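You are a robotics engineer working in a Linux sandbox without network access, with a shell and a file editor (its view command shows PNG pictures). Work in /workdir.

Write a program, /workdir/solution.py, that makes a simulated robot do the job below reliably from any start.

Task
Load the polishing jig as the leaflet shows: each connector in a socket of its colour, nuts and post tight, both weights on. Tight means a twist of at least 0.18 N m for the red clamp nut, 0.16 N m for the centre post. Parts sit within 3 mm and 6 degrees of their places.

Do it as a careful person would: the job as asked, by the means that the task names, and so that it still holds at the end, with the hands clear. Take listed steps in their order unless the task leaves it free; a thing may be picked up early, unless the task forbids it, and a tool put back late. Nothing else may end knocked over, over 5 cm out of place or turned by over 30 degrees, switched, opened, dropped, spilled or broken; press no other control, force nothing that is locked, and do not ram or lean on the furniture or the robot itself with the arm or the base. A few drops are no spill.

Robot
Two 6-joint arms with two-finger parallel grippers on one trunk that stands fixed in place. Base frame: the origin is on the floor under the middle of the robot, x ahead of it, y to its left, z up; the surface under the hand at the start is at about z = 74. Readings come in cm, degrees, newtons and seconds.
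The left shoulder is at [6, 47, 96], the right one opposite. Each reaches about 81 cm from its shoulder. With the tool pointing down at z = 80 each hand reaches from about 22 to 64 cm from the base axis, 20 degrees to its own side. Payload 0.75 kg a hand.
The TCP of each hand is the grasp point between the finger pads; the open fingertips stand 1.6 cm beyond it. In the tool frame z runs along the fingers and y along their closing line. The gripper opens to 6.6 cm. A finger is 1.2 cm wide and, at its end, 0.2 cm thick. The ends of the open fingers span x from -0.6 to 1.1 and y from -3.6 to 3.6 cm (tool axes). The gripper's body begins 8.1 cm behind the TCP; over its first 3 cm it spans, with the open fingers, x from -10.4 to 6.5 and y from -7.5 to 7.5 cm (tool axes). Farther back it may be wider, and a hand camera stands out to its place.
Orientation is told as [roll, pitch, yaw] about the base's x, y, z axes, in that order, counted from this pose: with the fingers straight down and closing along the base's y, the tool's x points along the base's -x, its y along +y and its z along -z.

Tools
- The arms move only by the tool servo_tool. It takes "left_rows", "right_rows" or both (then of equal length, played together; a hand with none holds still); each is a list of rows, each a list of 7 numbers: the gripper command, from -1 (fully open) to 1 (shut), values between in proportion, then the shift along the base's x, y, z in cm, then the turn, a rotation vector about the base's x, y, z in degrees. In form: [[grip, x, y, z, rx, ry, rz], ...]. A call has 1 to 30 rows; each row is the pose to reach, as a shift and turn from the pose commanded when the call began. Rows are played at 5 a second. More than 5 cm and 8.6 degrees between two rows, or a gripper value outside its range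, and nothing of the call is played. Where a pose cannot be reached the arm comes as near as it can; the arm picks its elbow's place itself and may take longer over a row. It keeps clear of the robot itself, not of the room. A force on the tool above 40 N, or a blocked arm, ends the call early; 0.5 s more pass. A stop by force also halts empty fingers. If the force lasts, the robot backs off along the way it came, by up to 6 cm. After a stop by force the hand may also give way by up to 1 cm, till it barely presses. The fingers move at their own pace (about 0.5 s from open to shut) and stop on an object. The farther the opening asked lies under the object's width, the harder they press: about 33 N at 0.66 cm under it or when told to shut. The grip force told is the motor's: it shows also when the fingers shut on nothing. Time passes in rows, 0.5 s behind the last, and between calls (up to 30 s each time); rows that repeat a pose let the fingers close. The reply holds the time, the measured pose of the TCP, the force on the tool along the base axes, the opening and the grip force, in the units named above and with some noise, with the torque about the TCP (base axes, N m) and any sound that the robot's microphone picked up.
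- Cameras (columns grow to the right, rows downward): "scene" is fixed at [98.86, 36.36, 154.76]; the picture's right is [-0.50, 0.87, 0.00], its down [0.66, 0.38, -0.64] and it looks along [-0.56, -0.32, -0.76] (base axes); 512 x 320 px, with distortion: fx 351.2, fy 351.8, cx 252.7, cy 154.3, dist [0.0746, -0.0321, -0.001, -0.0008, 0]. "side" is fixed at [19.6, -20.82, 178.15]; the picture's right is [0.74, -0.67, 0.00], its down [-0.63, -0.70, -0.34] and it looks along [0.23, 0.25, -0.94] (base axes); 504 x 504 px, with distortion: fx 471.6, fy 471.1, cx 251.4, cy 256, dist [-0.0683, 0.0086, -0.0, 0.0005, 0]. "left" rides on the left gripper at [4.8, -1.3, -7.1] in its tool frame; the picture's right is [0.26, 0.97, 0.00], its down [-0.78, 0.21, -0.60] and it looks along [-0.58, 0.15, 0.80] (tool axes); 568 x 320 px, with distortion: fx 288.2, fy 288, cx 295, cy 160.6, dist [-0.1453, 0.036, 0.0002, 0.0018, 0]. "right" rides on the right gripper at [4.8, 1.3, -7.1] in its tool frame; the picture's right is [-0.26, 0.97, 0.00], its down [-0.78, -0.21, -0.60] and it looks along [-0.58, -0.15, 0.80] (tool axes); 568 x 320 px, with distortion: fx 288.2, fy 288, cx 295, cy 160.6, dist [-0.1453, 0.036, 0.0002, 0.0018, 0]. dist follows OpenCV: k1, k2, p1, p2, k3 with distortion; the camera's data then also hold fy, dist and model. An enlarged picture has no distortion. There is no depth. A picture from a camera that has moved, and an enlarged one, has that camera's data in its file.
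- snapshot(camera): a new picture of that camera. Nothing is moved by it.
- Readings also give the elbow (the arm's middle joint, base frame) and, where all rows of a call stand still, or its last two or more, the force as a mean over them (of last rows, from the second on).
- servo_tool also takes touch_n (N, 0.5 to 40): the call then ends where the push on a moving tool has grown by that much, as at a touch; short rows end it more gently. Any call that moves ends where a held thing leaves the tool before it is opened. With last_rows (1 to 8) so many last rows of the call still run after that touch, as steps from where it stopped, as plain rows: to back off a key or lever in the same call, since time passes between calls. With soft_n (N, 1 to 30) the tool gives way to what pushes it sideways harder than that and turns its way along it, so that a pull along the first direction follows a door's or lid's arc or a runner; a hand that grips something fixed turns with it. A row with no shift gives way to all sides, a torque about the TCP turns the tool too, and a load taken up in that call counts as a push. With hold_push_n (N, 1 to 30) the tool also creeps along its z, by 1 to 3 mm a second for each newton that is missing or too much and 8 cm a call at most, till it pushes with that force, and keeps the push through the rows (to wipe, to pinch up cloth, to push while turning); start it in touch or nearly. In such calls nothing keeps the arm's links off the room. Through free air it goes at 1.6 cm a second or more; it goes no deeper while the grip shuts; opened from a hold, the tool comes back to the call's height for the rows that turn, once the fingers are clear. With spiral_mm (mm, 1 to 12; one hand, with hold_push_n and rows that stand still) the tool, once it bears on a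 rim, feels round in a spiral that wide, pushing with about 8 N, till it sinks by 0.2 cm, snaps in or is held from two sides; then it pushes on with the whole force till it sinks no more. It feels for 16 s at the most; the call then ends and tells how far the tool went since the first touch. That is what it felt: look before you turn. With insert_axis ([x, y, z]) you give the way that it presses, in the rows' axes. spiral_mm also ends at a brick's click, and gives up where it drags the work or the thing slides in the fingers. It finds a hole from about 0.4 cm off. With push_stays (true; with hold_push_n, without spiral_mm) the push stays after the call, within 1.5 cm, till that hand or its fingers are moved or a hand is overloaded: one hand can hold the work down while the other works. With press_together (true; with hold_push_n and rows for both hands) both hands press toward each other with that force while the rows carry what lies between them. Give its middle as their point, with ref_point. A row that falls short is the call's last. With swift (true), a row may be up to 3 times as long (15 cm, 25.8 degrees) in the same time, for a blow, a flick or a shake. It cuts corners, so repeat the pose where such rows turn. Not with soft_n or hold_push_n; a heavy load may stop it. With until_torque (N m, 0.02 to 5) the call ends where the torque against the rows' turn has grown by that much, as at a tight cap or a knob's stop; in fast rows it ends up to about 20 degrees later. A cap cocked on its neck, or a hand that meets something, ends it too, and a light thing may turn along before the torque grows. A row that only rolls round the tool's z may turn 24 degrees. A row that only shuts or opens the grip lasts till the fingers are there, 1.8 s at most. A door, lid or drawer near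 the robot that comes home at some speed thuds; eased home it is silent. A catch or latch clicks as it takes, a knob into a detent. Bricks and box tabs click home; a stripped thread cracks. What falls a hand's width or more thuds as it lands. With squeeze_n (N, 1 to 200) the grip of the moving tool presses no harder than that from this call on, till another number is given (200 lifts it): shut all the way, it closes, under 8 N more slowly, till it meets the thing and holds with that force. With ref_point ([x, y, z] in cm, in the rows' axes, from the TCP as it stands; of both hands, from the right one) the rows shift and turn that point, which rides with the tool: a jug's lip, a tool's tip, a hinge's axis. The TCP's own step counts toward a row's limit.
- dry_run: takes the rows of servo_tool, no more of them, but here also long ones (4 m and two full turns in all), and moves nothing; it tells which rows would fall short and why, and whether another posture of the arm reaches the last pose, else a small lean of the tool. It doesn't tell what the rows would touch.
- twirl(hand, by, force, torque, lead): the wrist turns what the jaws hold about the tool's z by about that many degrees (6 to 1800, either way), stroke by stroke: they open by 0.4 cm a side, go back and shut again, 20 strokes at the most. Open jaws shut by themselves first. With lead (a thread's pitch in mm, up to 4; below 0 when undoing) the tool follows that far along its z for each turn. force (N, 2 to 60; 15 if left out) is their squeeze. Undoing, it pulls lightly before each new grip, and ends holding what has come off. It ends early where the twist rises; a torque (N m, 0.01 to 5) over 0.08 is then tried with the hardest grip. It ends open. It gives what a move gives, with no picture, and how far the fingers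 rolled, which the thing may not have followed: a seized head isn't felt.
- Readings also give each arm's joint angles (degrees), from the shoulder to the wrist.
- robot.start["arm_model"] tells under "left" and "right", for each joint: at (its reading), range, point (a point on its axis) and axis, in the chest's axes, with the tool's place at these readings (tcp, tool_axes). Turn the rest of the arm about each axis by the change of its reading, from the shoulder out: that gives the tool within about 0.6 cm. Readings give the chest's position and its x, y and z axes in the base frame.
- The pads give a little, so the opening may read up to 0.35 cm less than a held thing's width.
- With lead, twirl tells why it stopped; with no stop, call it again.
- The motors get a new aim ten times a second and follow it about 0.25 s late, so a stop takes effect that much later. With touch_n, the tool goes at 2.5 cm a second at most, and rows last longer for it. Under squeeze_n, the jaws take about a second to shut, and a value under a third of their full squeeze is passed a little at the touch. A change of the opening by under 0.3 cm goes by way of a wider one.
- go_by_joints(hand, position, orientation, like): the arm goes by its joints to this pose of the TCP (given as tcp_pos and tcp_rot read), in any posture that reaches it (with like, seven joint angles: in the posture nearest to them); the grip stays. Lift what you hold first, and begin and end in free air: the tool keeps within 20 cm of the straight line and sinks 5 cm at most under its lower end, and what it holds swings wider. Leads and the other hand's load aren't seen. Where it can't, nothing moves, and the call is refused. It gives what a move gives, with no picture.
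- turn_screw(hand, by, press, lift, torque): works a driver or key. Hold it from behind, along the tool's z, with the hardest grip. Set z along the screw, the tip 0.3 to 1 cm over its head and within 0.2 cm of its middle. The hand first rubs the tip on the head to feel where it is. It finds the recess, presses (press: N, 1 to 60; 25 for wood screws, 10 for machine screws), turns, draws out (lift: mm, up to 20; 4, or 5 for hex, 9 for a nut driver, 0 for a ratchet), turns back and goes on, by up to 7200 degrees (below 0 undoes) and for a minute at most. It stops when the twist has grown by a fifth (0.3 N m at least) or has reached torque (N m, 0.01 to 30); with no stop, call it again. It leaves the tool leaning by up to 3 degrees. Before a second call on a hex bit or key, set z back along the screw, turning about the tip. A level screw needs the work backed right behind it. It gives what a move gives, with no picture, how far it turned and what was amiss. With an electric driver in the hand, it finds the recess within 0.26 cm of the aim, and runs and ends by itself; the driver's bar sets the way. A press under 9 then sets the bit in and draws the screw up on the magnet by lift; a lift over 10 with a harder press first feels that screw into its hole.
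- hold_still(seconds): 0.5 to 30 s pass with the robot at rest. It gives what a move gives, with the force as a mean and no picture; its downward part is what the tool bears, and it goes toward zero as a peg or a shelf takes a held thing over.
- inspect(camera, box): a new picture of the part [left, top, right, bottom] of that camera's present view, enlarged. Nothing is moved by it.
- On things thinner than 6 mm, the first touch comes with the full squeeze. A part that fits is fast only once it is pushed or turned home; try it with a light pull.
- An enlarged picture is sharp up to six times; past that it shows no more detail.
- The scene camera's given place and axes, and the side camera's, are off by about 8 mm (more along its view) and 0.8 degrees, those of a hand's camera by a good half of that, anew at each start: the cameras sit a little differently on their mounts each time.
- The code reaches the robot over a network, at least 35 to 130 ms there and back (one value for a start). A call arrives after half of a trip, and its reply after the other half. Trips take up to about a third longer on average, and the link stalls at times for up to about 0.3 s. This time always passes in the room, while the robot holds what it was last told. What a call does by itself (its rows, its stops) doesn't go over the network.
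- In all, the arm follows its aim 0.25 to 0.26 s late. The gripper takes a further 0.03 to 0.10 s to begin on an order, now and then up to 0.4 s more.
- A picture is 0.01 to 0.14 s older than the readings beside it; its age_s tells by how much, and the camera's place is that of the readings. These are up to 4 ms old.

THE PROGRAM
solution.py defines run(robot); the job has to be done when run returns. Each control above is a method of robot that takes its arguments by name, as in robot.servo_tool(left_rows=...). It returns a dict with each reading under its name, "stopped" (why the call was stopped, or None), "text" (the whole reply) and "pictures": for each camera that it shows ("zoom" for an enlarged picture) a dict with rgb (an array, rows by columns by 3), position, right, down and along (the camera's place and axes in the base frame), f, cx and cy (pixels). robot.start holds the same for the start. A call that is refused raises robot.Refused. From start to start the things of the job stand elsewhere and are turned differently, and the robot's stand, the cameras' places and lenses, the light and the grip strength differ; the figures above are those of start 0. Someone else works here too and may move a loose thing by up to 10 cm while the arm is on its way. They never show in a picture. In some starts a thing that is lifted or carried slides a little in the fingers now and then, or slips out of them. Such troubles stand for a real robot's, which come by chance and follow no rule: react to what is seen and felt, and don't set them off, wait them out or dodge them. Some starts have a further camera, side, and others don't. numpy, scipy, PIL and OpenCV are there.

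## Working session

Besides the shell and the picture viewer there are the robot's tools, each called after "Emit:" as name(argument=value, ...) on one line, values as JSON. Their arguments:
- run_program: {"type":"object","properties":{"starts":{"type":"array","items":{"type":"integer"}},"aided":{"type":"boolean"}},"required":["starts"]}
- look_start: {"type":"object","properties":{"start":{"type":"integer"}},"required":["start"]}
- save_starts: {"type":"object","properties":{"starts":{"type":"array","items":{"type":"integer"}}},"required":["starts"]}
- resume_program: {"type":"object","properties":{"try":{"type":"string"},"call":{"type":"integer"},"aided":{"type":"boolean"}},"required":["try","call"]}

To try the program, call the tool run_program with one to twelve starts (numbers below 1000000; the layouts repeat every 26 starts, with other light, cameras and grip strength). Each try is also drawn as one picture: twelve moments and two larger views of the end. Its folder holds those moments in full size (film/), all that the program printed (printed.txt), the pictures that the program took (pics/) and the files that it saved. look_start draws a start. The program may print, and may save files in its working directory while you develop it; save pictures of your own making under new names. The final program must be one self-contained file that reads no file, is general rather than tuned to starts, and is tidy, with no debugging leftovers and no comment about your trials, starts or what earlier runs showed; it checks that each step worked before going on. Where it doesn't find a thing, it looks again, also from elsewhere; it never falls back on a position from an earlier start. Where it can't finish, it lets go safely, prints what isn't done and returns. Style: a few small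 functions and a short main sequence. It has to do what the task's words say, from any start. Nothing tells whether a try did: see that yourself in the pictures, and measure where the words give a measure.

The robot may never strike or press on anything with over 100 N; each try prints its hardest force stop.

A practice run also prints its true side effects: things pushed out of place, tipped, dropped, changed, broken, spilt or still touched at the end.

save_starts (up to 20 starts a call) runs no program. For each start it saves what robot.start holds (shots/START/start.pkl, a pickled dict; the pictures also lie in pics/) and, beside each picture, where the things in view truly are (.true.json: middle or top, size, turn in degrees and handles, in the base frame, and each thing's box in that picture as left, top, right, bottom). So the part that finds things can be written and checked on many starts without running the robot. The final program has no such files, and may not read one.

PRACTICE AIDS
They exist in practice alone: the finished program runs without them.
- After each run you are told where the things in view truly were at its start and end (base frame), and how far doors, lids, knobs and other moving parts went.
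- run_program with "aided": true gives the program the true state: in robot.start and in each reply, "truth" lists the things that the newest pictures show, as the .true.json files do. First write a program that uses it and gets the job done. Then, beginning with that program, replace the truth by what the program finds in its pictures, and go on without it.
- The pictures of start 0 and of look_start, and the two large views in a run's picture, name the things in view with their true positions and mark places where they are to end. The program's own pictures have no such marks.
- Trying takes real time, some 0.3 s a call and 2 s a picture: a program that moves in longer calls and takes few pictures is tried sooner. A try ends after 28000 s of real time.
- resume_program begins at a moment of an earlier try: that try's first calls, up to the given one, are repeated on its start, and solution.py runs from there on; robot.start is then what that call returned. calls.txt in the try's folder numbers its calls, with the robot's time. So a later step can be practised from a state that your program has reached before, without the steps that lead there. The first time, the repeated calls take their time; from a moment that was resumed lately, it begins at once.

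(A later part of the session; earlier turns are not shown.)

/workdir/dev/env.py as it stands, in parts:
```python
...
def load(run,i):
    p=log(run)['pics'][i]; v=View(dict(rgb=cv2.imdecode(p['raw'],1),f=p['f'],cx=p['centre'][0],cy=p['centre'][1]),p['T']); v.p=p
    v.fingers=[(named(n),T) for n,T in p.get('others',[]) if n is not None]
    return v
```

```bash
cd /workdir && cat src/e_eye.py dev/hook.py dev/x0.py dev/e8.py dev/env.py dev/show.py mk.sh
```

```text
# ---------------------------------------------------------------- looking

class Thing:
    """Something on the bench: its kind, its shape, and its pose as last seen."""

    def __init__(self, kind, shape, T):
        self.kind, self.shape, self.T = kind, shape, T


class Camera:
    """Takes enlarged pictures of whatever lies around given points."""

    def __init__(self, robot, name):
        self.robot, self.name = robot, name
        first = robot.start["pictures"][name]
        self.lens = np.array([[first["f"], 0, first["cx"]], [0, first.get("fy", first["f"]), first["cy"]], [0, 0, 1]])
        self.dist, self.size = np.array(first.get("dist", np.zeros(5)), float), np.array(first["rgb"].shape[1::-1])
        self.T = camera_pose(first)

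    def pixels(self, points, T):
        local = carry(inv(T), points)
        flat = np.clip(local[:, :2] / np.maximum(local[:, 2:], 0.5), -1.3, 1.3)
        return cv2.projectPoints(np.insert(flat, 2, 1, axis=1), np.zeros(3), np.zeros(3), self.lens, self.dist)[0][:, 0]

    def shows(self, points, T):
        """The share of the points that a picture from the camera pose T would hold."""
        pixels = self.pixels(points, T)
        return ((pixels > 8) & (pixels < self.size - 8)).all(axis=1).mean()

    def take(self, T, points=None, margin=0.0):
        """A picture of the points, with a margin in cm, or of everything."""
        low, high = np.zeros(2), self.size
        if points is not None:
            pixels = self.pixels(points, T)
            border = margin * self.lens[0, 0] / norm(points.mean(axis=0) - T[:3, 3])
            low = np.clip(pixels.min(axis=0) - border, 0, self.size - 40)
            high = np.clip(pixels.max(axis=0) + border, low + 40, self.size)
        return self.robot.inspect(camera=self.name, box=[int(n) for n in (*low, *high)])["pictures"]["zoom"]


class Hand(Arm):
    """An arm with its camera, which teaches it its own errors."""

    def __init__(self, robot, name):
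        super().__init__(robot, name)
        self.camera = Camera(robot, name)
        self.mount = self.told_mount = inv(self.tool) @ self.camera.T
        self.held, self.hold = None, np.eye(4)

    def view(self, points=None, margin=0.0):
        picture = self.camera.take(self.tool @ self.mount, points, margin)
        self.joints = self.told.joints(camera_pose(picture) @ inv(self.told_mount))
        return View(picture, self.tool @ self.mount)

    def own(self):
        """The fingers and their load, as bodies that may hide things."""
        load = [(self.held.shape, self.tool @ self.hold)] if self.held else []
        return [(jaws(round(self.opening, 2)), self.tool)] + load

    def find_mount(self):
        """Where the camera truly sits, from how it sees the open fingers."""
        shape, tool = jaws(round(self.opening, 2)), self.tool
        view = self.view(carry(tool, shape.edges[:, :3]), 1.5)
        swing = lever(tool[:3, 3] - view.T[:3, 3])
        fit = find(view, shape, self.tool, swing @ spread(0.5, 0.5, 0.5, 0.5, 0.5, 0.5) @ swing.T)
        if fit.score > 0.8:
            self.mount = inv(fit.T) @ view.T
        return fit.score > 0.8

    def slopes(self, T):
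        """How a thing at T seems to shift for a unit of each of the linkage's errors."""
        moved = np.array([Linkage(self.side, self.true.errors + e).tool(self.joints) for e in 0.01 * np.eye(20)])
        return -lever(T[:3, 3] - self.tool[:3, 3]) @ gap(moved, self.tool).T / 0.01

    def sight(self, thing, doubt, others=(), learn=False):
        """Fit a thing, whose pose has that doubt, to a new picture."""
        H = self.slopes(thing.T)
        doubt = doubt + H @ self.doubt @ H.T + spread(0.03, 0.03, 0.03, 0.1, 0.1, 0.1)
        view = self.view(carry(thing.T, thing.shape.edges[:, :3]), 0.5 + 2.5 * np.sqrt(doubt.diagonal()[:3].max()))
        fit = find(view, thing.shape, thing.T, doubt, self.own() + [(t.shape, t.T) for t in others if t is not thing])
        if learn and fit.score > 0.65 and fit.count > 150:
            gain = self.doubt @ H.T @ inv(doubt)
            self.true = Linkage(self.side, self.true.errors + gain @ gap(fit.T, thing.T))
            self.doubt = self.doubt - gain @ (doubt - fit.doubt) @ gain.T
        return fit

import pickle,time,os
np.set_printoptions(precision=2, suppress=True, linewidth=200)
LOG=[];PICS=[]
class Spy:
    def __init__(s,r): s.r=r; s.start=r.start; s.Refused=r.Refused; s.n=0
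    def __getattr__(s,k):
        f=getattr(s.r,k)
        def g(**kw):
            o=f(**kw); s.n+=1
            LOG.append(dict(call=k,kw=kw,o={a:b for a,b in o.items() if a!='pictures'}))
            return o
        return g
def dump(**kw): pickle.dump(dict(log=LOG,pics=PICS,**kw),open('log.pkl','wb'))
_find=find
def find(view,shape,guess,doubt,others=()):
    t=time.process_time(); f=_find(view,shape,guess,doubt,others)
    im=(255*view.rgb**.8).astype(np.uint8)
    if hasattr(f,'edges'):
        for u,ok in zip(view.project(carry(f.T,f.edges.points)),f.found):
            cv2.circle(im,tuple((u*16).round().astype(int).tolist()),10,(255,255,0) if ok else (255,0,255),-1,cv2.LINE_AA,4)
    cv2.putText(im,f'{len(PICS)} c{len(LOG)} {f.score:.2f}/{f.count}',(4,14),0,.5,(255,255,255),1)
    PICS.append(dict(jpg=cv2.imencode('.jpg',im)[1],raw=cv2.imencode('.png',(view.rgb*255).round().astype(np.uint8))[1],T=view.T,f=view.f,centre=view.centre,guess=guess,doubt=doubt,shape=name_of(shape),others=[(name_of(s),T) for s,T in others],fit=f.T,score=f.score,count=f.count,log=len(LOG),cpu=time.process_time()-t))
    return f
def snap(view):
    im=(255*view.rgb**.8).astype(np.uint8); cv2.putText(im,f'{len(PICS)} c{len(LOG)}',(4,14),0,.5,(255,255,255),1)
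    PICS.append(dict(jpg=cv2.imencode('.jpg',im)[1],log=len(LOG)))

def name_of(shape):
    for k,v in {**SHAPES,**{n:v for n,v in globals().items() if isinstance(v,Shape)}}.items():
        if v is shape: return k
    return round(2*np.abs(shape.skin[np.abs(shape.skin[:,2]-TIP[2])<.02,1]).min(),2) if (np.abs(shape.skin[:,2]-TIP[2])<.02).any() else None
REC=[]
def run(robot):
    try: run1(Spy(robot))
    finally: dump(rec=REC)
def leaned(P,hd,th,depth=1.1):
    T=pose(P)@spin(2,hd)@spin(1,-th)@DOWN; return T@pose((-.34,0,-depth))
def ease(n): x=np.linspace(0,1,n+1)[1:]; return x*x*(3-2*x)
def goto(a,T,**k):
    q=a.true.joints(T); assert a.true.room(T)>0,q
    n=int(np.abs(q-a.joints).max()/4)+3; return a.follow(a.joints+np.outer(ease(n),q-a.joints),**k)
def line(a,T,speed=1.,**k):
    T0=a.tool; g=gap(T,T0); n=int(max(norm(g[:3])/speed,norm(g[3:])/4))+2; assert a.true.room(T)>0
    return a.follow(a.true.joints(np.array([nudge(T0,g*s) for s in ease(n)])),**k)
SL=np.array([.05,.05,.15,1.2,1.2,1.5])
def settle(a,T,point=np.eye(4),slack=SL,tries=6,ok=1.6):
    for k in range(tries):
        e=gap(a.tool@point,T@point)
        if norm(e/slack)<ok: break
        a.trim(T,point,slack)
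    e=gap(a.tool@point,T@point); print('  settle',k,e); return e
def grip(a,w,**k):
    a.grip=float(np.clip(1-2*w/OPEN,-1,1)); a.play([a.aim]*3,**k)
def heading(a,P): return np.degrees(np.arctan2(P[1]+47*a.side,P[0]-6))
def lookpose(a,P,hd,th,far):
    T=spin(2,hd)@spin(1,-th)@DOWN; C=T@a.mount; T[:3,3]=P-C[:3,2]*far-C[:3,3]; return T
def calibrate(a,jig):
    print('mount',a.find_mount(),a.mount[:3,3])
    P=jig.T[:3,3]; h0=heading(a,P)
    for dh,th,far,roll in ((0,0,24,0),(-40,15,24,0),(-35,10,18,0),(0,10,18,-30),(0,10,18,30),(35,10,18,0),(40,15,24,0),(0,20,20,0)):
        T=lookpose(a,P,h0+dh,th,far)@spin(2,roll)
        T=raised(T,max(0,84.5-T[2,3]))
        while a.true.room(T)<1: T=pose(-unit(np.r_[P[:2]-[6,-47*a.side],0]))@T
        goto(a,T); f=a.sight(jig,np.zeros((6,6)),learn=True); print('cal',f'{f.score:.2f}',gap(f.T,jig.T))
def truth(robot,name): return [t for t in robot.start['truth'] if name in t['name']]
def outside(robot,cam,P,half):
    c=Camera(robot,cam); r=c.take(c.T,np.array([P],float),half); snap(View(r))
def hands(robot):
    A=[Hand(robot,h) for h in ('left','right')]
    for a in A: a.swing(a.told.joints(pose((36,-44*a.side,100))@DOWN))
    return A
def look_held(a):
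    t=a.held; t.T=a.tool@a.hold
    v=a.view(carry(t.T,t.shape.edges[:,:3]),.8); t.T=a.tool@a.hold
    f=find(v,t.shape,t.T,spread(.15,.15,.15,4,4,8),a.own()[:1]); h=inv(a.tool)@f.T
    print('  held',f'{f.score:.2f}',gap(f.T,t.T),'sd',np.sqrt(f.doubt.diagonal()),'op',a.opening); a.hold=h; t.T=f.T
def run1(robot):
    L,R=hands(robot); a=L
    jig=Thing('jig',JIG,pose((51,2,PLATE_TOP))); calibrate(a,jig)

    rack=Thing('rack',RACK,pose((46.1,27.7,TABLE))@spin(2,-92))
    cons=[Thing(c,SHAPES[c],rack.T@h) for c,h in zip(['teal','beige','blue']*2,HOLDERS)]
    goto(a,raised(a.tool,6))
    for c,sock,hd,th,z in ((cons[2],STATIONS['blue']@SOCKETS[1],-65,32,3.3),(cons[1],STATIONS['beige']@SOCKETS[0],3,22,2.9)):
        goto(a,leaned(c.T[:3,3]+UP*12,hd,th)@pose((0,0,-3)))
        f=a.sight(rack,spread(.3,.3,.05,.2,.2,2),cons); print('rack',f.score,gap(f.T,rack.T)); rack.T=f.T
        for k,h in zip(cons,HOLDERS):
            if k.T[1,3]>15: k.T=rack.T@h
        G=leaned(c.T[:3,3]+UP*z,hd,th); grip(a,1.8)
        goto(a,raised(G,3)); f=a.sight(c,spread(.1,.1,.1,1,1,2),cons+[rack]); print('con',f.score,gap(f.T,c.T),np.sqrt(f.doubt.diagonal())); c.T=f.T
        G=leaned(c.T[:3,3]+UP*z,hd,th); line(a,G); settle(a,G,pose(TIP))
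        f=a.sight(c,spread(.1,.1,.1,1,1,2),cons+[rack]); print('con',f.score,gap(f.T,c.T)); c.T=f.T
        T0=a.tool; grip(a,0); print('gripped',a.opening,a.reply['left_finger_force'],gap(a.tool,T0))
        a.held,a.hold=c,inv(a.tool)@c.T; look_held(a); outside(robot,'scene',c.T[:3,3]+UP*3,5)
        line(a,raised(a.tool,6),.6); look_held(a)
        S=jig.T@sock; S=min((S,S@spin(2,180)),key=lambda S:norm(gap(S,c.T)[3:])); goal=S@inv(a.hold)
        goto(a,raised(goal,6)); look_held(a); goal=S@inv(a.hold)
        line(a,raised(goal,1.5)); settle(a,raised(goal,1.4),a.hold); snap(a.view()); outside(robot,'scene',S[:3,3]+UP*2,4)
        for h in (1.1,.8,.5,.2,-.1,-.3,-.5):
            a.trim(raised(goal,h),a.hold,SL*[1,1,.5,1,1,1],learn=h>1); print(h,gap(a.tool@a.hold,S),a.aim-a.joints,a.reply['left_ft_force'])
        look_held(a); print(gap(c.T,S)); outside(robot,'scene',S[:3,3]+UP*2,4)
        grip(a,1.8); a.held=None; line(a,raised(a.tool,8)); c.T=S
        outside(robot,'scene',S[:3,3]+UP*2,4)
        goto(a,lookpose(a,S[:3,3],hd,10,18)); f=a.sight(jig,np.zeros((6,6)),cons,learn=True); print('cal',f'{f.score:.2f}',gap(f.T,jig.T))
        f=a.sight(c,spread(.1,.1,.3,2,2,2),cons+[jig]); print('seated',f.score,gap(f.T,S))
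import sys,pickle,time,glob,os; sys.path.insert(0,'/workdir/dev'); sys.path.insert(0,'/workdir'); from mont import mont
if os.path.exists("/workdir/tmp/m.png"): os.remove("/workdir/tmp/m.png")
for f in sorted(glob.glob('/workdir/src/*.py'))+['/workdir/dev/viz.py']: exec(compile(open(f).read(),f,'exec'))
np.set_printoptions(precision=2, suppress=True, linewidth=200)
RUNS={}
def log(run):
    if run not in RUNS: RUNS[run]=pickle.load(open(f'/workdir/runs/{run}/log.pkl','rb'))
    return RUNS[run]
def named(n): return jaws(float(n)) if not isinstance(n,str) else SHAPES.get(n) or globals()[n]
def load(run,i):
    p=log(run)['pics'][i]; v=View(dict(rgb=cv2.imdecode(p['raw'],1),f=p['f'],cx=p['centre'][0],cy=p['centre'][1]),p['T']); v.p=p
    v.fingers=[(named(n),T) for n,T in p.get('others',[]) if n is not None]
    return v
import sys,pickle,cv2,numpy as np; sys.path.insert(0,'/workdir/dev'); from mont import mont
d=pickle.load(open(f'/workdir/runs/{sys.argv[1]}/log.pkl','rb')); P=d['pics']; idx=eval(sys.argv[2]) if len(sys.argv)>2 else range(len(P))
cols=int(sys.argv[3]) if len(sys.argv)>3 else 4; w=min(568,1500//cols)
mont([cv2.imdecode(P[i]['jpg'],1) for i in idx if i<len(P)],cols,'/workdir/tmp/m.png',(w,int(w*.7)))
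#!/bin/bash
cat src/*.py dev/hook.py "$@" > solution.py; python3 -m py_compile solution.py
```

```bash
cd /workdir && cat ranges.py && python3 -c "
import json,glob
t=json.load(open('shots/0/pics/000_side.true.json'))
print(json.dumps(t)[:5000])
"; ls runs | tail; ls runs/016_start0; cat dev/viz.py dev/mont.py
```

```text
import json,glob,numpy as np
def truth(s):
    T={}
    for f in glob.glob(f'shots/{s}/pics/*.true.json'):
        for t in json.load(open(f))['things']:
            T[(t['name'],tuple(t['centre']))]=t
    return list(T.values())
if __name__=='__main__':
  for s in range(26):
    T=truth(s)
    o=f'{s:2d} n={len(T)} '
    for n,k in [('connector rack','rack'),('clamp bar','bar'),('red clamp nut','nut'),('centre post','post'),('ring weight','w')]:
        o+=k+' '+' '.join(f"({t['centre'][0]:.0f},{t['centre'][1]:.0f}"+(f",{t['yaw']:.0f}" if k in('rack',) else '')+(f" z{t['foot_top_z'][0]}" if k=='post' else '')+")" for t in T if t['name']==n)+' '
    print(o, set(t['name'] for t in T)-{'connector rack','clamp bar','red clamp nut','centre post','ring weight','blue stub connector','teal stub connector','beige stub connector'}, set(t['tilt'] for t in T))
  print(set((t['name'],tuple(t['size']),tuple(t['foot_top_z'])) for s in range(26) for t in truth(s)))
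{"time_s": 0.0, "things": [{"name": "blue stub connector", "centre": [44.1, 27.7, 76.9], "size": [1.0, 0.8, 4.6], "yaw": -92.0, "tilt": 0, "foot_top_z": [74.6, 79.2], "box": [190, 189, 196, 199]}, {"name": "blue stub connector", "centre": [48.0, 24.0, 76.9], "size": [1.0, 0.8, 4.6], "yaw": -92.0, "tilt": 0, "foot_top_z": [74.6, 79.2], "box": [212, 190, 218, 200]}, {"name": "clamp bar", "centre": [26.8, 18.7, 74.4], "size": [5.6, 1.8, 0.8], "yaw": -125.0, "tilt": 0, "foot_top_z": [74.0, 74.8], "box": [157, 258, 166, 281]}, {"name": "beige stub connector", "centre": [44.0, 24.1, 76.9], "size": [1.0, 0.8, 4.6], "yaw": -92.0, "tilt": 0, "foot_top_z": [74.6, 79.2], "box": [199, 199, 205, 209]}, {"name": "beige stub connector", "centre": [48.2, 31.2, 76.9], "size": [1.0, 0.8, 4.6], "yaw": -92.0, "tilt": 0, "foot_top_z": [74.6, 79.2], "box": [194, 170, 200, 180]}, {"name": "clamp bar", "centre": [62.1, 34.4, 74.4], "size": [5.6, 1.8, 0.8], "yaw": -115.0, "tilt": 0, "foot_top_z": [74.0, 74.8], "box": [224, 130, 237, 151]}, {"name": "teal stub connector", "centre": [44.2, 31.3, 76.9], "size": [1.0, 0.8, 4.6], "yaw": -92.0, "tilt": 0, "foot_top_z": [74.6, 79.2], "box": [181, 179, 186, 189]}, {"name": "teal stub connector", "centre": [48.1, 27.6, 76.9], "size": [1.0, 0.8, 4.6], "yaw": -92.0, "tilt": 0, "foot_top_z": [74.6, 79.2], "box": [203, 180, 208, 190]}, {"name": "clamp bar", "centre": [59.2, 19.3, 74.4], "size": [5.6, 1.8, 0.8], "yaw": 163.0, "tilt": 0, "foot_top_z": [74.0, 74.8], "box": [251, 177, 273, 193]}, {"name": "ring weight", "centre": [61.5, -21.2, 74.7], "size": [4.8, 4.8, 1.4], "yaw": -85.0, "tilt": 0, "foot_top_z": [74.0, 75.4], "box": [377, 285, 400, 307]}, {"name": "ring weight", "centre": [53.3, -37.1, 74.7], "size": [4.8, 4.8, 1.4], "yaw": 66.0, "tilt": 0, "foot_top_z":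 [74.0, 75.4], "box": [405, 361, 428, 385]}, {"name": "red clamp nut", "centre": [61.9, -4.7, 75.4], "size": [2.6, 2.6, 2.9], "yaw": 28.0, "tilt": 0, "foot_top_z": [74.0, 76.9], "box": [334, 237, 345, 249]}, {"name": "red clamp nut", "centre": [43.1, -34.7, 75.4], "size": [2.6, 2.6, 2.9], "yaw": -76.0, "tilt": 0, "foot_top_z": [74.0, 76.9], "box": [371, 390, 385, 403]}, {"name": "red clamp nut", "centre": [55.7, -9.3, 75.4], "size": [2.6, 2.6, 2.9], "yaw": -154.0, "tilt": 0, "foot_top_z": [74.0, 76.9], "box": [329, 267, 341, 280]}, {"name": "centre post", "centre": [34.7, -21.3, 79.8], "size": [3.0, 3.0, 11.6], "yaw": -75.0, "tilt": 0, "foot_top_z": [74.0, 85.6], "box": [300, 366, 316, 382]}, {"name": "connector rack", "centre": [46.1, 27.7, 74.7], "size": [12.4, 9.0, 1.4], "yaw": -92.0, "tilt": 0, "foot_top_z": [74.0, 75.4], "box": [171, 167, 230, 222]}]}
010_start0
011_start0
011_start4
012_start0
012_start4
013_start0
013_start4
014_start0
015_start0
016_start0
calls.txt
film
film.png
log.pkl
pics
printed.txt
solution.py
def draw(view,fits,g=.7,k=1):
    im=(255*view.rgb**g).astype(np.uint8); im=cv2.resize(im,None,fx=k,fy=k,interpolation=cv2.INTER_CUBIC)
    for f in fits:
        if not hasattr(f,'edges'): continue
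        for u,ok in zip(view.project(carry(f.T,f.edges.points)),f.found):
            cv2.circle(im,tuple((((u+.5)*k-.5)*16).round().astype(int).tolist()),12,(255,255,0) if ok else (255,0,255),-1,cv2.LINE_AA,4)
    cv2.putText(im,' '.join(f'{f.score:.2f}/{f.count}' for f in fits),(4,14),0,.45,(255,255,255),1)
    return im
import sys,pickle,cv2,numpy as np
def mont(ims,cols,out,size=None):
    w,h=size or (max(i.shape[1] for i in ims),max(i.shape[0] for i in ims))
    def fit(i):
        k=min(w/i.shape[1],h/i.shape[0]); i=cv2.resize(i,None,fx=k,fy=k,interpolation=cv2.INTER_AREA if k<1 else cv2.INTER_CUBIC) if abs(k-1)>1e-3 else i
        o=np.zeros((h,w,3),np.uint8); o[:i.shape[0],:i.shape[1]]=i[:h,:w]; return o
    ims=[fit(i) for i in ims]
    while len(ims)%cols: ims.append(np.zeros_like(ims[0]))
    cv2.imwrite(out,np.vstack([np.hstack(ims[i:i+cols]) for i in range(0,len(ims),cols)])[...,::-1])
if __name__=='__main__':
    d=pickle.load(open(sys.argv[1]+'/log.pkl','rb'))
    idx=eval(sys.argv[2]); g=float(sys.argv[4]) if len(sys.argv)>4 else 1
    ims=[(255*(d['pics'][i]['rgb']/255.)**g).astype(np.uint8) for i in idx]
    mont(ims,int(sys.argv[3]),'tmp/m.png')
```

View /workdir/start0/pics/000_side.png

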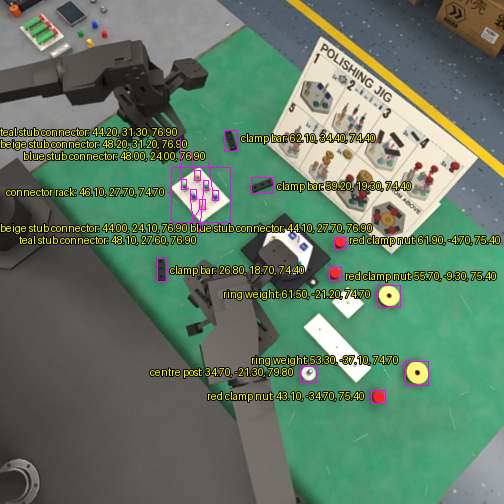

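View /workdir/start0/pics/000_scene.png

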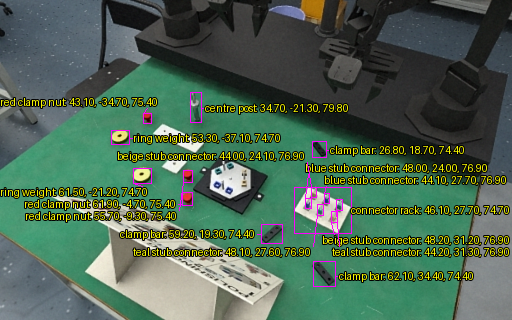

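```bash
cd /workdir && python3 ranges.py; cat runs/016_start0/printed.txt | tail -70; ls dev tmp | head -80; cat dev/models0.py
```

```text
 0 n=16 rack (46,28,-92) bar (27,19) (62,34) (59,19) nut (62,-5) (43,-35) (56,-9) post (35,-21 z74.0) w (62,-21) (53,-37)  set() {0}
 1 n=16 rack (47,27,-90) bar (29,2) (68,28) (63,12) nut (64,-5) (53,-29) (39,-17) post (40,-4 z74.0) w (33,-29) (50,-36)  set() {0}
 2 n=16 rack  bar (60,22) (72,40) (61,36) nut (34,-23) (34,15) (54,-22) post (39,18 z74.0) w (36,-1) (61,-12)  {'jig plate'} {0, 180}
 3 n=16 rack (44,20,-77) bar (65,39) (69,27) (39,32) nut (42,5) (57,-10) (62,-9) post (55,-44 z74.0) w (67,-35) (48,-40)  set() {0}
 4 n=16 rack  bar (34,11) (32,5) (36,-5) nut (38,5) (52,-43) (36,-28) post (60,-20 z74.0) w (36,-20) (68,-37)  {'jig plate'} {0}
 5 n=16 rack (51,29,-84) bar (51,16) (42,16) (63,-8) nut (38,-28) (63,-40) (73,-21) post (37,1 z74.0) w (62,-30) (52,-34)  set() {0}
 6 n=16 rack  bar (48,27) (36,9) (54,-28) nut (32,-7) (39,-18) (61,-26) post (61,-16 z74.0) w (26,-28) (42,-46)  {'nut board'} {0}
 7 n=16 rack (48,25,-70) bar (66,27) (65,10) (40,1) nut (48,-26) (34,-27) (33,-9) post (58,-34 z74.0) w (61,-13) (55,-24)  set() {0}
 8 n=16 rack  bar (41,26) (38,41) (62,12) nut (54,-29) (34,-27) (51,-39) post (37,-12 z74.0) w (62,-13) (68,-28)  {'nut board'} {0}
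 9 n=16 rack (40,15,-114) bar (55,26) (35,-9) (64,19) nut (60,-24) (59,6) (58,-50) post (64,-9 z74.0) w (58,-37) (65,-46)  set() {0}
10 n=16 rack  bar (57,16) (63,23) (61,-17) nut (29,-10) (43,-29) (50,-26) post (31,-28 z74.0) w (62,-5) (56,-29)  {'jig plate'} {0}
11 n=16 rack  bar (67,21) (32,12) (61,-21) nut (62,4) (62,-30) (61,-1) post (58,9 z74.0) w (53,-38) (70,-50)  {'nut board'} {0}
12 n=16 rack  bar (56,50) (51,41) (71,34) nut (69,14) (42,11) (35,-26) post (69,-28 z74.0) w (58,-19) (36,1)  {'nut board'} {0}
13 n=16 rack (56,20,-78) bar (52,38) (42,-11) (35,18) nut (68,-29) (62,-28) (69,-38) post (44,-37 z74.0) w (36,-24) (67,-14)  set() {0}
14 n=16 rack  bar (60,33) (63,6) (63,-11) nut (45,-9) (57,-10) (38,-21) post (62,-17 z74.0) w (32,-27) (32,4)  {'nut board'} {0}
15 n=16 rack  bar (44,2) (43,-8) (67,-8) nut (62,5) (36,-17) (75,-50) post (60,-36 z74.0) w (67,-20) (50,-48)  {'jig plate'} {0}
16 n=16 rack  bar (48,24) (60,2) (62,-21) nut (53,-38) (61,-6) (43,-22) post (63,-13 z74.0) w (62,-30) (32,-23)  {'nut board'} {0}
17 n=16 rack  bar (62,18) (42,17) (50,35) nut (56,-42) (66,-16) (55,-21) post (41,0 z74.0) w (39,-13) (40,-26)  {'nut board'} {0, 156}
18 n=16 rack  bar (33,6) (56,27) (63,-12) nut (51,-40) (32,-22) (31,-16) post (37,-2 z74.0) w (73,-35) (57,-36)  {'nut board'} {0}
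19 n=16 rack (44,25,-84) bar (62,20) (40,14) (36,2) nut (63,-4) (28,-25) (58,-31) post (44,-43 z74.0) w (61,12) (51,-29)  set() {0}
20 n=16 rack  bar (39,15) (53,44) (36,5) nut (28,-25) (51,-31) (54,-24) post (60,-9 z74.0) w (54,-40) (63,-20)  {'jig plate'} {0}
21 n=16 rack (38,8,-81) bar (58,5) (50,17) (41,19) nut (65,-51) (52,-40) (54,-47) post (56,-20 z74.0) w (34,-8) (63,-42)  set() {0}
22 n=16 rack  bar (69,28) (41,26) (59,33) nut (61,-18) (53,-35) (43,-40) post (62,-5 z74.0) w (36,-31) (64,-25)  {'nut board'} {0}
23 n=16 rack (52,24,-93) bar (39,5) (61,36) (36,11) nut (37,-8) (35,-27) (55,-13) post (38,-16 z74.0) w (59,-24) (71,-21)  set() {0, 162}
24 n=16 rack  bar (36,17) (46,12) (64,9) nut (42,-42) (37,-16) (65,-20) post (35,-10 z74.0) w (58,-35) (66,-36)  {'nut board'} {0, 180}
25 n=16 rack  bar (62,31) (37,-1) (31,28) nut (63,2) (41,-21) (60,-14) post (61,-25 z74.0) w (62,-6) (69,-31)  {'jig plate'} {0}
{('red clamp nut', (2.6, 2.6, 2.9), (73.9, 77.6)), ('nut board', (16.4, 4.8, 1.3), (74.0, 75.3)), ('clamp bar', (5.6, 1.8, 0.8), (74.0, 74.8)), ('red clamp nut', (2.6, 2.6, 2.9), (73.8, 77.9)), ('beige stub connector', (1.0, 0.8, 4.6), (74.6, 79.2)), ('jig plate', (12.9, 11.2, 5.1), (75.0, 80.1)), ('connector rack', (12.4, 9.0, 1.4), (74.0, 75.4)), ('ring weight', (4.8, 4.8, 1.4), (74.0, 75.4)), ('teal stub connector', (1.0, 0.8, 4.6), (74.6, 79.2)), ('red clamp nut', (2.6, 2.6, 2.9), (74.6, 77.5)), ('blue stub connector', (1.0, 0.8, 4.6), (74.6, 79.2)), ('red clamp nut', (2.6, 2.6, 2.9), (74.0, 76.9)), ('centre post', (3.0, 3.0, 11.6), (74.0, 85.6))}
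mount True [ 5.02 -1.08 -7.19]
cal 0.88 [ 0.42 -1.01  0.76 -1.64 -2.7   0.39]
cal 0.91 [-0.03  0.08 -0.15  0.18 -0.08 -0.06]
cal 0.93 [ 0.04  0.01 -0.03 -0.02  0.02 -0.  ]
cal 0.91 [ 0.02 -0.01  0.02 -0.06  0.01 -0.01]
cal 0.91 [-0.   -0.02  0.01 -0.01  0.01  0.01]
cal 0.92 [-0.02 -0.02 -0.01  0.03  0.01  0.  ]
cal 0.88 [-0.02 -0.03  0.03 -0.03 -0.01 -0.02]
cal 0.89 [-0.01  0.04  0.02  0.   -0.05 -0.  ]
rack 0.9802631578947368 [ 0.05 -0.02 -0.05  0.28 -0.06  0.34]
con 0.8303030303030303 [-0.02 -0.07 -0.02 -0.15  0.06 -0.71] [0.01 0.01 0.02 0.18 0.12 0.31]
  settle 1 [ 0.02  0.04 -0.03  0.64  0.22 -0.03]
con 0.5987261146496815 [-0.01  0.05  0.05  0.37  0.28  0.15]
gripped 0.36 32.9 [ 0.1  -0.09  0.17 -0.05 -0.03  0.05]
  held 0.53 [ 0.17 -0.18  0.38 -8.32 -3.74  3.81] sd [0.01 0.02 0.02 0.38 0.24 0.64] op 0.36
  held 0.62 [-0.03  0.16 -0.14  5.65  1.68 -1.36] sd [0.01 0.01 0.02 0.26 0.19 0.51] op 0.33
  held 0.57 [-0.03 -0.03 -0.05  0.55  1.49  0.93] sd [0.01 0.01 0.02 0.32 0.22 0.64] op 0.33
  settle 0 [-0.01 -0.01 -0.11  0.24  0.28  0.15]
1.1 [ 0.04 -0.01  1.33  0.31  0.12  0.06] [-0.04 -1.56 -0.28  0.39 -0.35 -0.34] [-2.5, 2.2, -0.6]
0.8 [ 0.05 -0.11  1.02 -0.25 -0.12  0.27] [ 0.01 -1.64  0.37  0.04 -0.63 -0.34] [3.1, -1.4, 5.6]
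0.5 [ 0.13 -0.19  1.01 -0.69 -0.6   0.55] [-0.03 -1.34  0.28  0.12 -0.44 -0.58] [2.1, -1.9, 6.6]
0.2 [ 0.16 -0.24  0.99 -1.28 -1.23  0.89] [-0.05 -1.1   0.29  0.13 -0.48 -0.72] [0.9, -1.2, 7.8]
-0.1 [ 0.15 -0.35  0.99 -1.53 -1.49  0.4 ] [ 0.02  0.74 -0.68 -0.9  -0.06  0.43] [-4.5, 3.8, 10.5]
-0.3 [ 0.17 -0.38  0.96 -1.58 -1.61  0.56] [-0.05  0.88 -0.61 -0.6  -0.14  0.22] [-5.5, 3.9, 11.3]
-0.5 [ 0.1  -0.25  0.21 -1.05 -1.29  0.6 ] [-0.03  0.25 -0.28 -0.34 -0.42  0.06] [-5.1, 3.2, 5.9]
  held 0.42 [-0.08  0.28 -0.01  6.01  2.12 -0.15] sd [0.02 0.03 0.02 0.9  0.62 0.65] op 0.33
[ 0.03 -0.    0.13  4.82  0.78  0.45]
cal 0.90 [ 0.03 -0.04 -0.   -0.01 -0.04 -0.11]
seated 0.8291139240506329 [ 0.    0.01  0.07 -0.29 -0.32  0.01]
rack 0.9508196721311475 [ 0.15  0.01 -0.01 -0.05  0.11 -0.11]
con 0.7016574585635359 [-0.1  -0.04  0.14 -0.03 -0.65 -0.01] [0.02 0.   0.03 0.08 0.24 0.33]
  settle 3 [ 0.03 -0.05 -0.11 -0.04  0.65  0.07]
con 0.5170454545454546 [ 0.08  0.03 -0.09 -0.14  0.65 -1.1 ]
gripped 0.87 32.6 [ 0.06 -0.04  0.1  -0.02 -0.   -0.02]
  held 0.18 [ 0.03  0.03  0.12  1.62 -0.38 12.02] sd [0.05 0.02 0.05 0.27 0.73 2.03] op 0.87
  held 0.50 [ 0.11 -0.1  -0.02 -1.18 -0.82 -2.57] sd [0.02 0.01 0.03 0.13 0.42 0.43] op 0.87
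  held 0.25 [ 0.05  0.1   0.01  0.95 -0.51 -2.88] sd [0.03 0.05 0.05 0.51 0.36 1.24] op 0.87
  settle 2 [ 0.01 -0.03 -0.13  0.06 -0.16  0.18]
1.1 [-0.   -0.06  1.28 -0.07 -0.13  0.24] [-0.04 -1.63 -0.32  0.1  -0.08 -0.36] [1.8, -0.7, -0.5]
0.8 [ 0.25 -0.16  1.23 -0.43 -0.88  0.47] [-0.02 -1.58  0.69  0.42 -0.71 -0.65] [3.5, -2.6, 0.1]
0.5 [ 0.05  0.03  0.61 -0.07 -0.34  0.24] [ 0.09 -0.08 -0.65 -0.04  0.15 -0.03] [-3.6, 1.8, 2.5]
0.2 [ 0.13 -0.02  0.35 -0.41 -0.75  0.24] [ 0.03 -1.67  0.35  0.32 -0.59 -0.28] [2.3, -2.7, 0.8]
-0.1 [ 0.1  -0.05 -0.   -0.59 -0.64  0.37] [ 0.03 -0.1  -0.68  0.02  0.16 -0.24] [-1.8, 1.7, 3.9]
-0.3 [ 0.15 -0.1  -0.   -0.95 -0.84  0.37] [ 0.07 -1.5   0.25 -0.01 -0.45 -0.22] [2.1, -0.9, 6.1]
-0.5 [ 0.15 -0.1  -0.01 -1.01 -0.96  0.01] [ 0.04  0.26 -0.62 -0.03  0.2   0.11] [-5.7, 6.1, 7.5]
  held 0.21 [-0.12  0.22  0.07  2.09  0.75  3.05] sd [0.02 0.02 0.05 0.87 0.76 1.56] op 0.87
[ 0.06  0.12 -0.01  1.01 -0.27  3.09]
cal 0.90 [-0.06 -0.04 -0.01 -0.03  0.03  0.2 ]
seated 0.8976377952755905 [-0.16 -0.05  0.09  0.4  -0.38  0.14]
dev:
base0.py
calib.py
e1.py
e2.py
e3.py
e4.py
e5.py
e6.py
e7.py
e8.py
env.py
env0.py
hook.py
kin.py
models0.py
mont.py
plot.py
show.py
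viz.py
x0.py

tmp:
a.png
a.py
an.py
b.png
b.py
c.png
err.pkl
m.png
m2.png
p.png
sheet0.png
sheet18.png
sheet9.png
GREEN=np.array([.2,.5,.35]); WHITE=np.array([.85,.85,.83]); BLACK=np.array([.14,.14,.15]); RED=np.array([.85,.1,.1]); GOLD=np.array([.9,.75,.3]); MIRROR=np.full(3,np.nan); GREY=np.array([.75,.76,.74])
COLOURS=dict(blue=np.array([.15,.22,.8]),teal=np.array([.1,.62,.62]),beige=np.array([.85,.73,.5]))
def jig(R=3.7,T=1.8,sr=1.5,st=1.7,sh=1.0,ir=1.1,it=1.3,rs=.3,top=4.1,rt=.2,hc=.6,rc=.3,F=5.6,RS=3.7):
    s=Shape(0.15)
    c=[(F/np.cos(np.pi/6)*np.cos(a),F/np.cos(np.pi/6)*np.sin(a)) for a in np.radians(np.arange(30,391,60))]
    s.solid([(x,y,z) for x,y in c[:6] for z in (-1,0)],WHITE,False).outline([(x,y,0) for x,y in c])
    s.box((14.4,15,1),-2,BLACK,edged=False)
    for k,col in enumerate(('blue','beige','teal')):
        A=spin(2,120*k)
        for t in (-T,T):
            B=A@pose((R,t,0)); s.box((sr,st,sh),0,COLOURS[col],B)
            s.outline(carry(B,[(-ir/2,-it/2,sh),(ir/2,-it/2,sh),(ir/2,it/2,sh),(-ir/2,it/2,sh),(-ir/2,-it/2,sh)]),True)
        x,y,_=carry(A,(RS,0,0)); s.round(rs,0,rs,top-.15,MIRROR,x,y,(False,False)).circle(x,y,top,rt,True)
    s.round(rc,0,rc,hc-.1,MIRROR,0,0,(False,False)).circle(0,0,hc,rt,True)
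    return s
def conn(col='blue',a=1.0,b=.8,h=2.4,r0=.3,r1=.17,H=4.6):
    return Shape(.08).box((a,b,h),0,COLOURS[col]).round(r0,h,r1,H,GREY,rims=(False,True))
def rack(dx=3.6,dy=2.0,a=1.7,b=1.5,h=.8,ia=1.2,ib=1.0,A=12.4,B=9.0,ch=2.4,r0=.3,r1=.17,ca=1.0,cb=.8,H=4.6,cols=None):
    s=Shape(.15).box((A,B,.6),0,WHITE)
    for i,(x,y) in enumerate(product((-dx,0,dx),(-dy,dy))):
        P=pose((x,y,.6)); s.box((a,b,h),0,WHITE*.9,P)
        if cols: s.box((ca,cb,ch),0,COLOURS[cols[i]],P).round(r0,.6+ch,r1,.6+H,GREY,x,y,(False,True))
    return s
def bar(d=1.8,r=.35,rc=.35):
    s=Shape().box((5.6,1.8,.8),0,BLACK)
    for x in (-d,0,d): s.circle(x,0,.8,r if x else rc,True)
    return s
def nut(rf=.8,hf=.25,rs=.55,hs=1.9,rh=1.28,H=2.9,rt=1.2,hc=2.8):
    return Shape(.1).round(rf,0,rf,hf,RED).round(rs,hf,rs,hs,RED,rims=(False,False)).round(rh,hs,rh,hc,RED,rims=(True,False)).round(rh,hc,rt,H,RED,rims=(False,True),sides=False)
def weight(rt=2.32,rh=.55,R=2.4):
    return Shape(.15).round(R,0,R,1.3,MIRROR,rims=(True,False)).round(R,1.3,rt,1.4,GOLD,rims=(False,True),sides=False).circle(0,0,1.4,rh,True)
def post(rf=.9,hf=.8,rb=.8,h0=7.0,h1=8.0,rc=1.47,rt=1.38,rr=.45,h2=11.2,r2=.28):
    return (Shape(.15).round(rf,0,rf,hf,MIRROR).round(rb,hf,rb,h0,MIRROR,rims=(False,False)).round(rc,h0,rc,h1-.1,MIRROR,rims=(True,False)).round(rc,h1-.1,rt,h1,WHITE,rims=(False,True),sides=False)
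        .round(rr,h1,rr,h2,MIRROR,rims=(False,False)).round(rr,h2,r2,11.58,MIRROR,rims=(False,False)).round(r2,11.58,r2,11.6,WHITE,rims=(False,True),sides=False))
def finger(tipx0=-.3,tipx1=.75,tz=1.6,ty=.15,y0=0.,xa=-2.45,xb=2.1,yi=.7,yo=2.3,yib=.55,yob=2.1):
    s=Shape(.1)
    s.solid([(x,y,tz) for x in (tipx0,tipx1) for y in (y0,y0+ty)]+[(xa,yi,-5.6),(xa,yo+.6,-5.6),(xb,yib,-3.6),(xb,yob,-3.6)],BLACK)
    return s
def fingers(T,opening,f=None):
    f=f or FINGER
    return [(f,T@pose((0,opening/2,0))),(f,T@np.diag([1,-1,1,1.])@pose((0,opening/2,0)))]
FINGER=finger()
def pair(tipx0=-.3,tipx1=.75,tz=1.6,ty=.15,y0=0.,xa=-2.45,xb=2.1,yi=.7,yo=2.3,yib=.55,yob=2.1,opening=None):
    s=Shape(.08)
    for k in (1,-1):
        V=np.array([(x,y,tz) for x in (tipx0,tipx1) for y in (y0,y0+ty)]+[(xa,yi,-5.6),(xa,yo+.6,-5.6),(xb,yib,-3.6),(xb,yob,-3.6)])
        V=(V+[0,opening/2,0])*[1,k,1]
        s.solid(V,BLACK,False)
        for a,b in ((0,2),(2,3),(1,3),(0,4),(2,6),(3,7)):
            e=V[b] if b<4 else V[a]+(V[b]-V[a])*3.5/(tz-V[b][2])
            s.outline([V[a],e])
    return s
```

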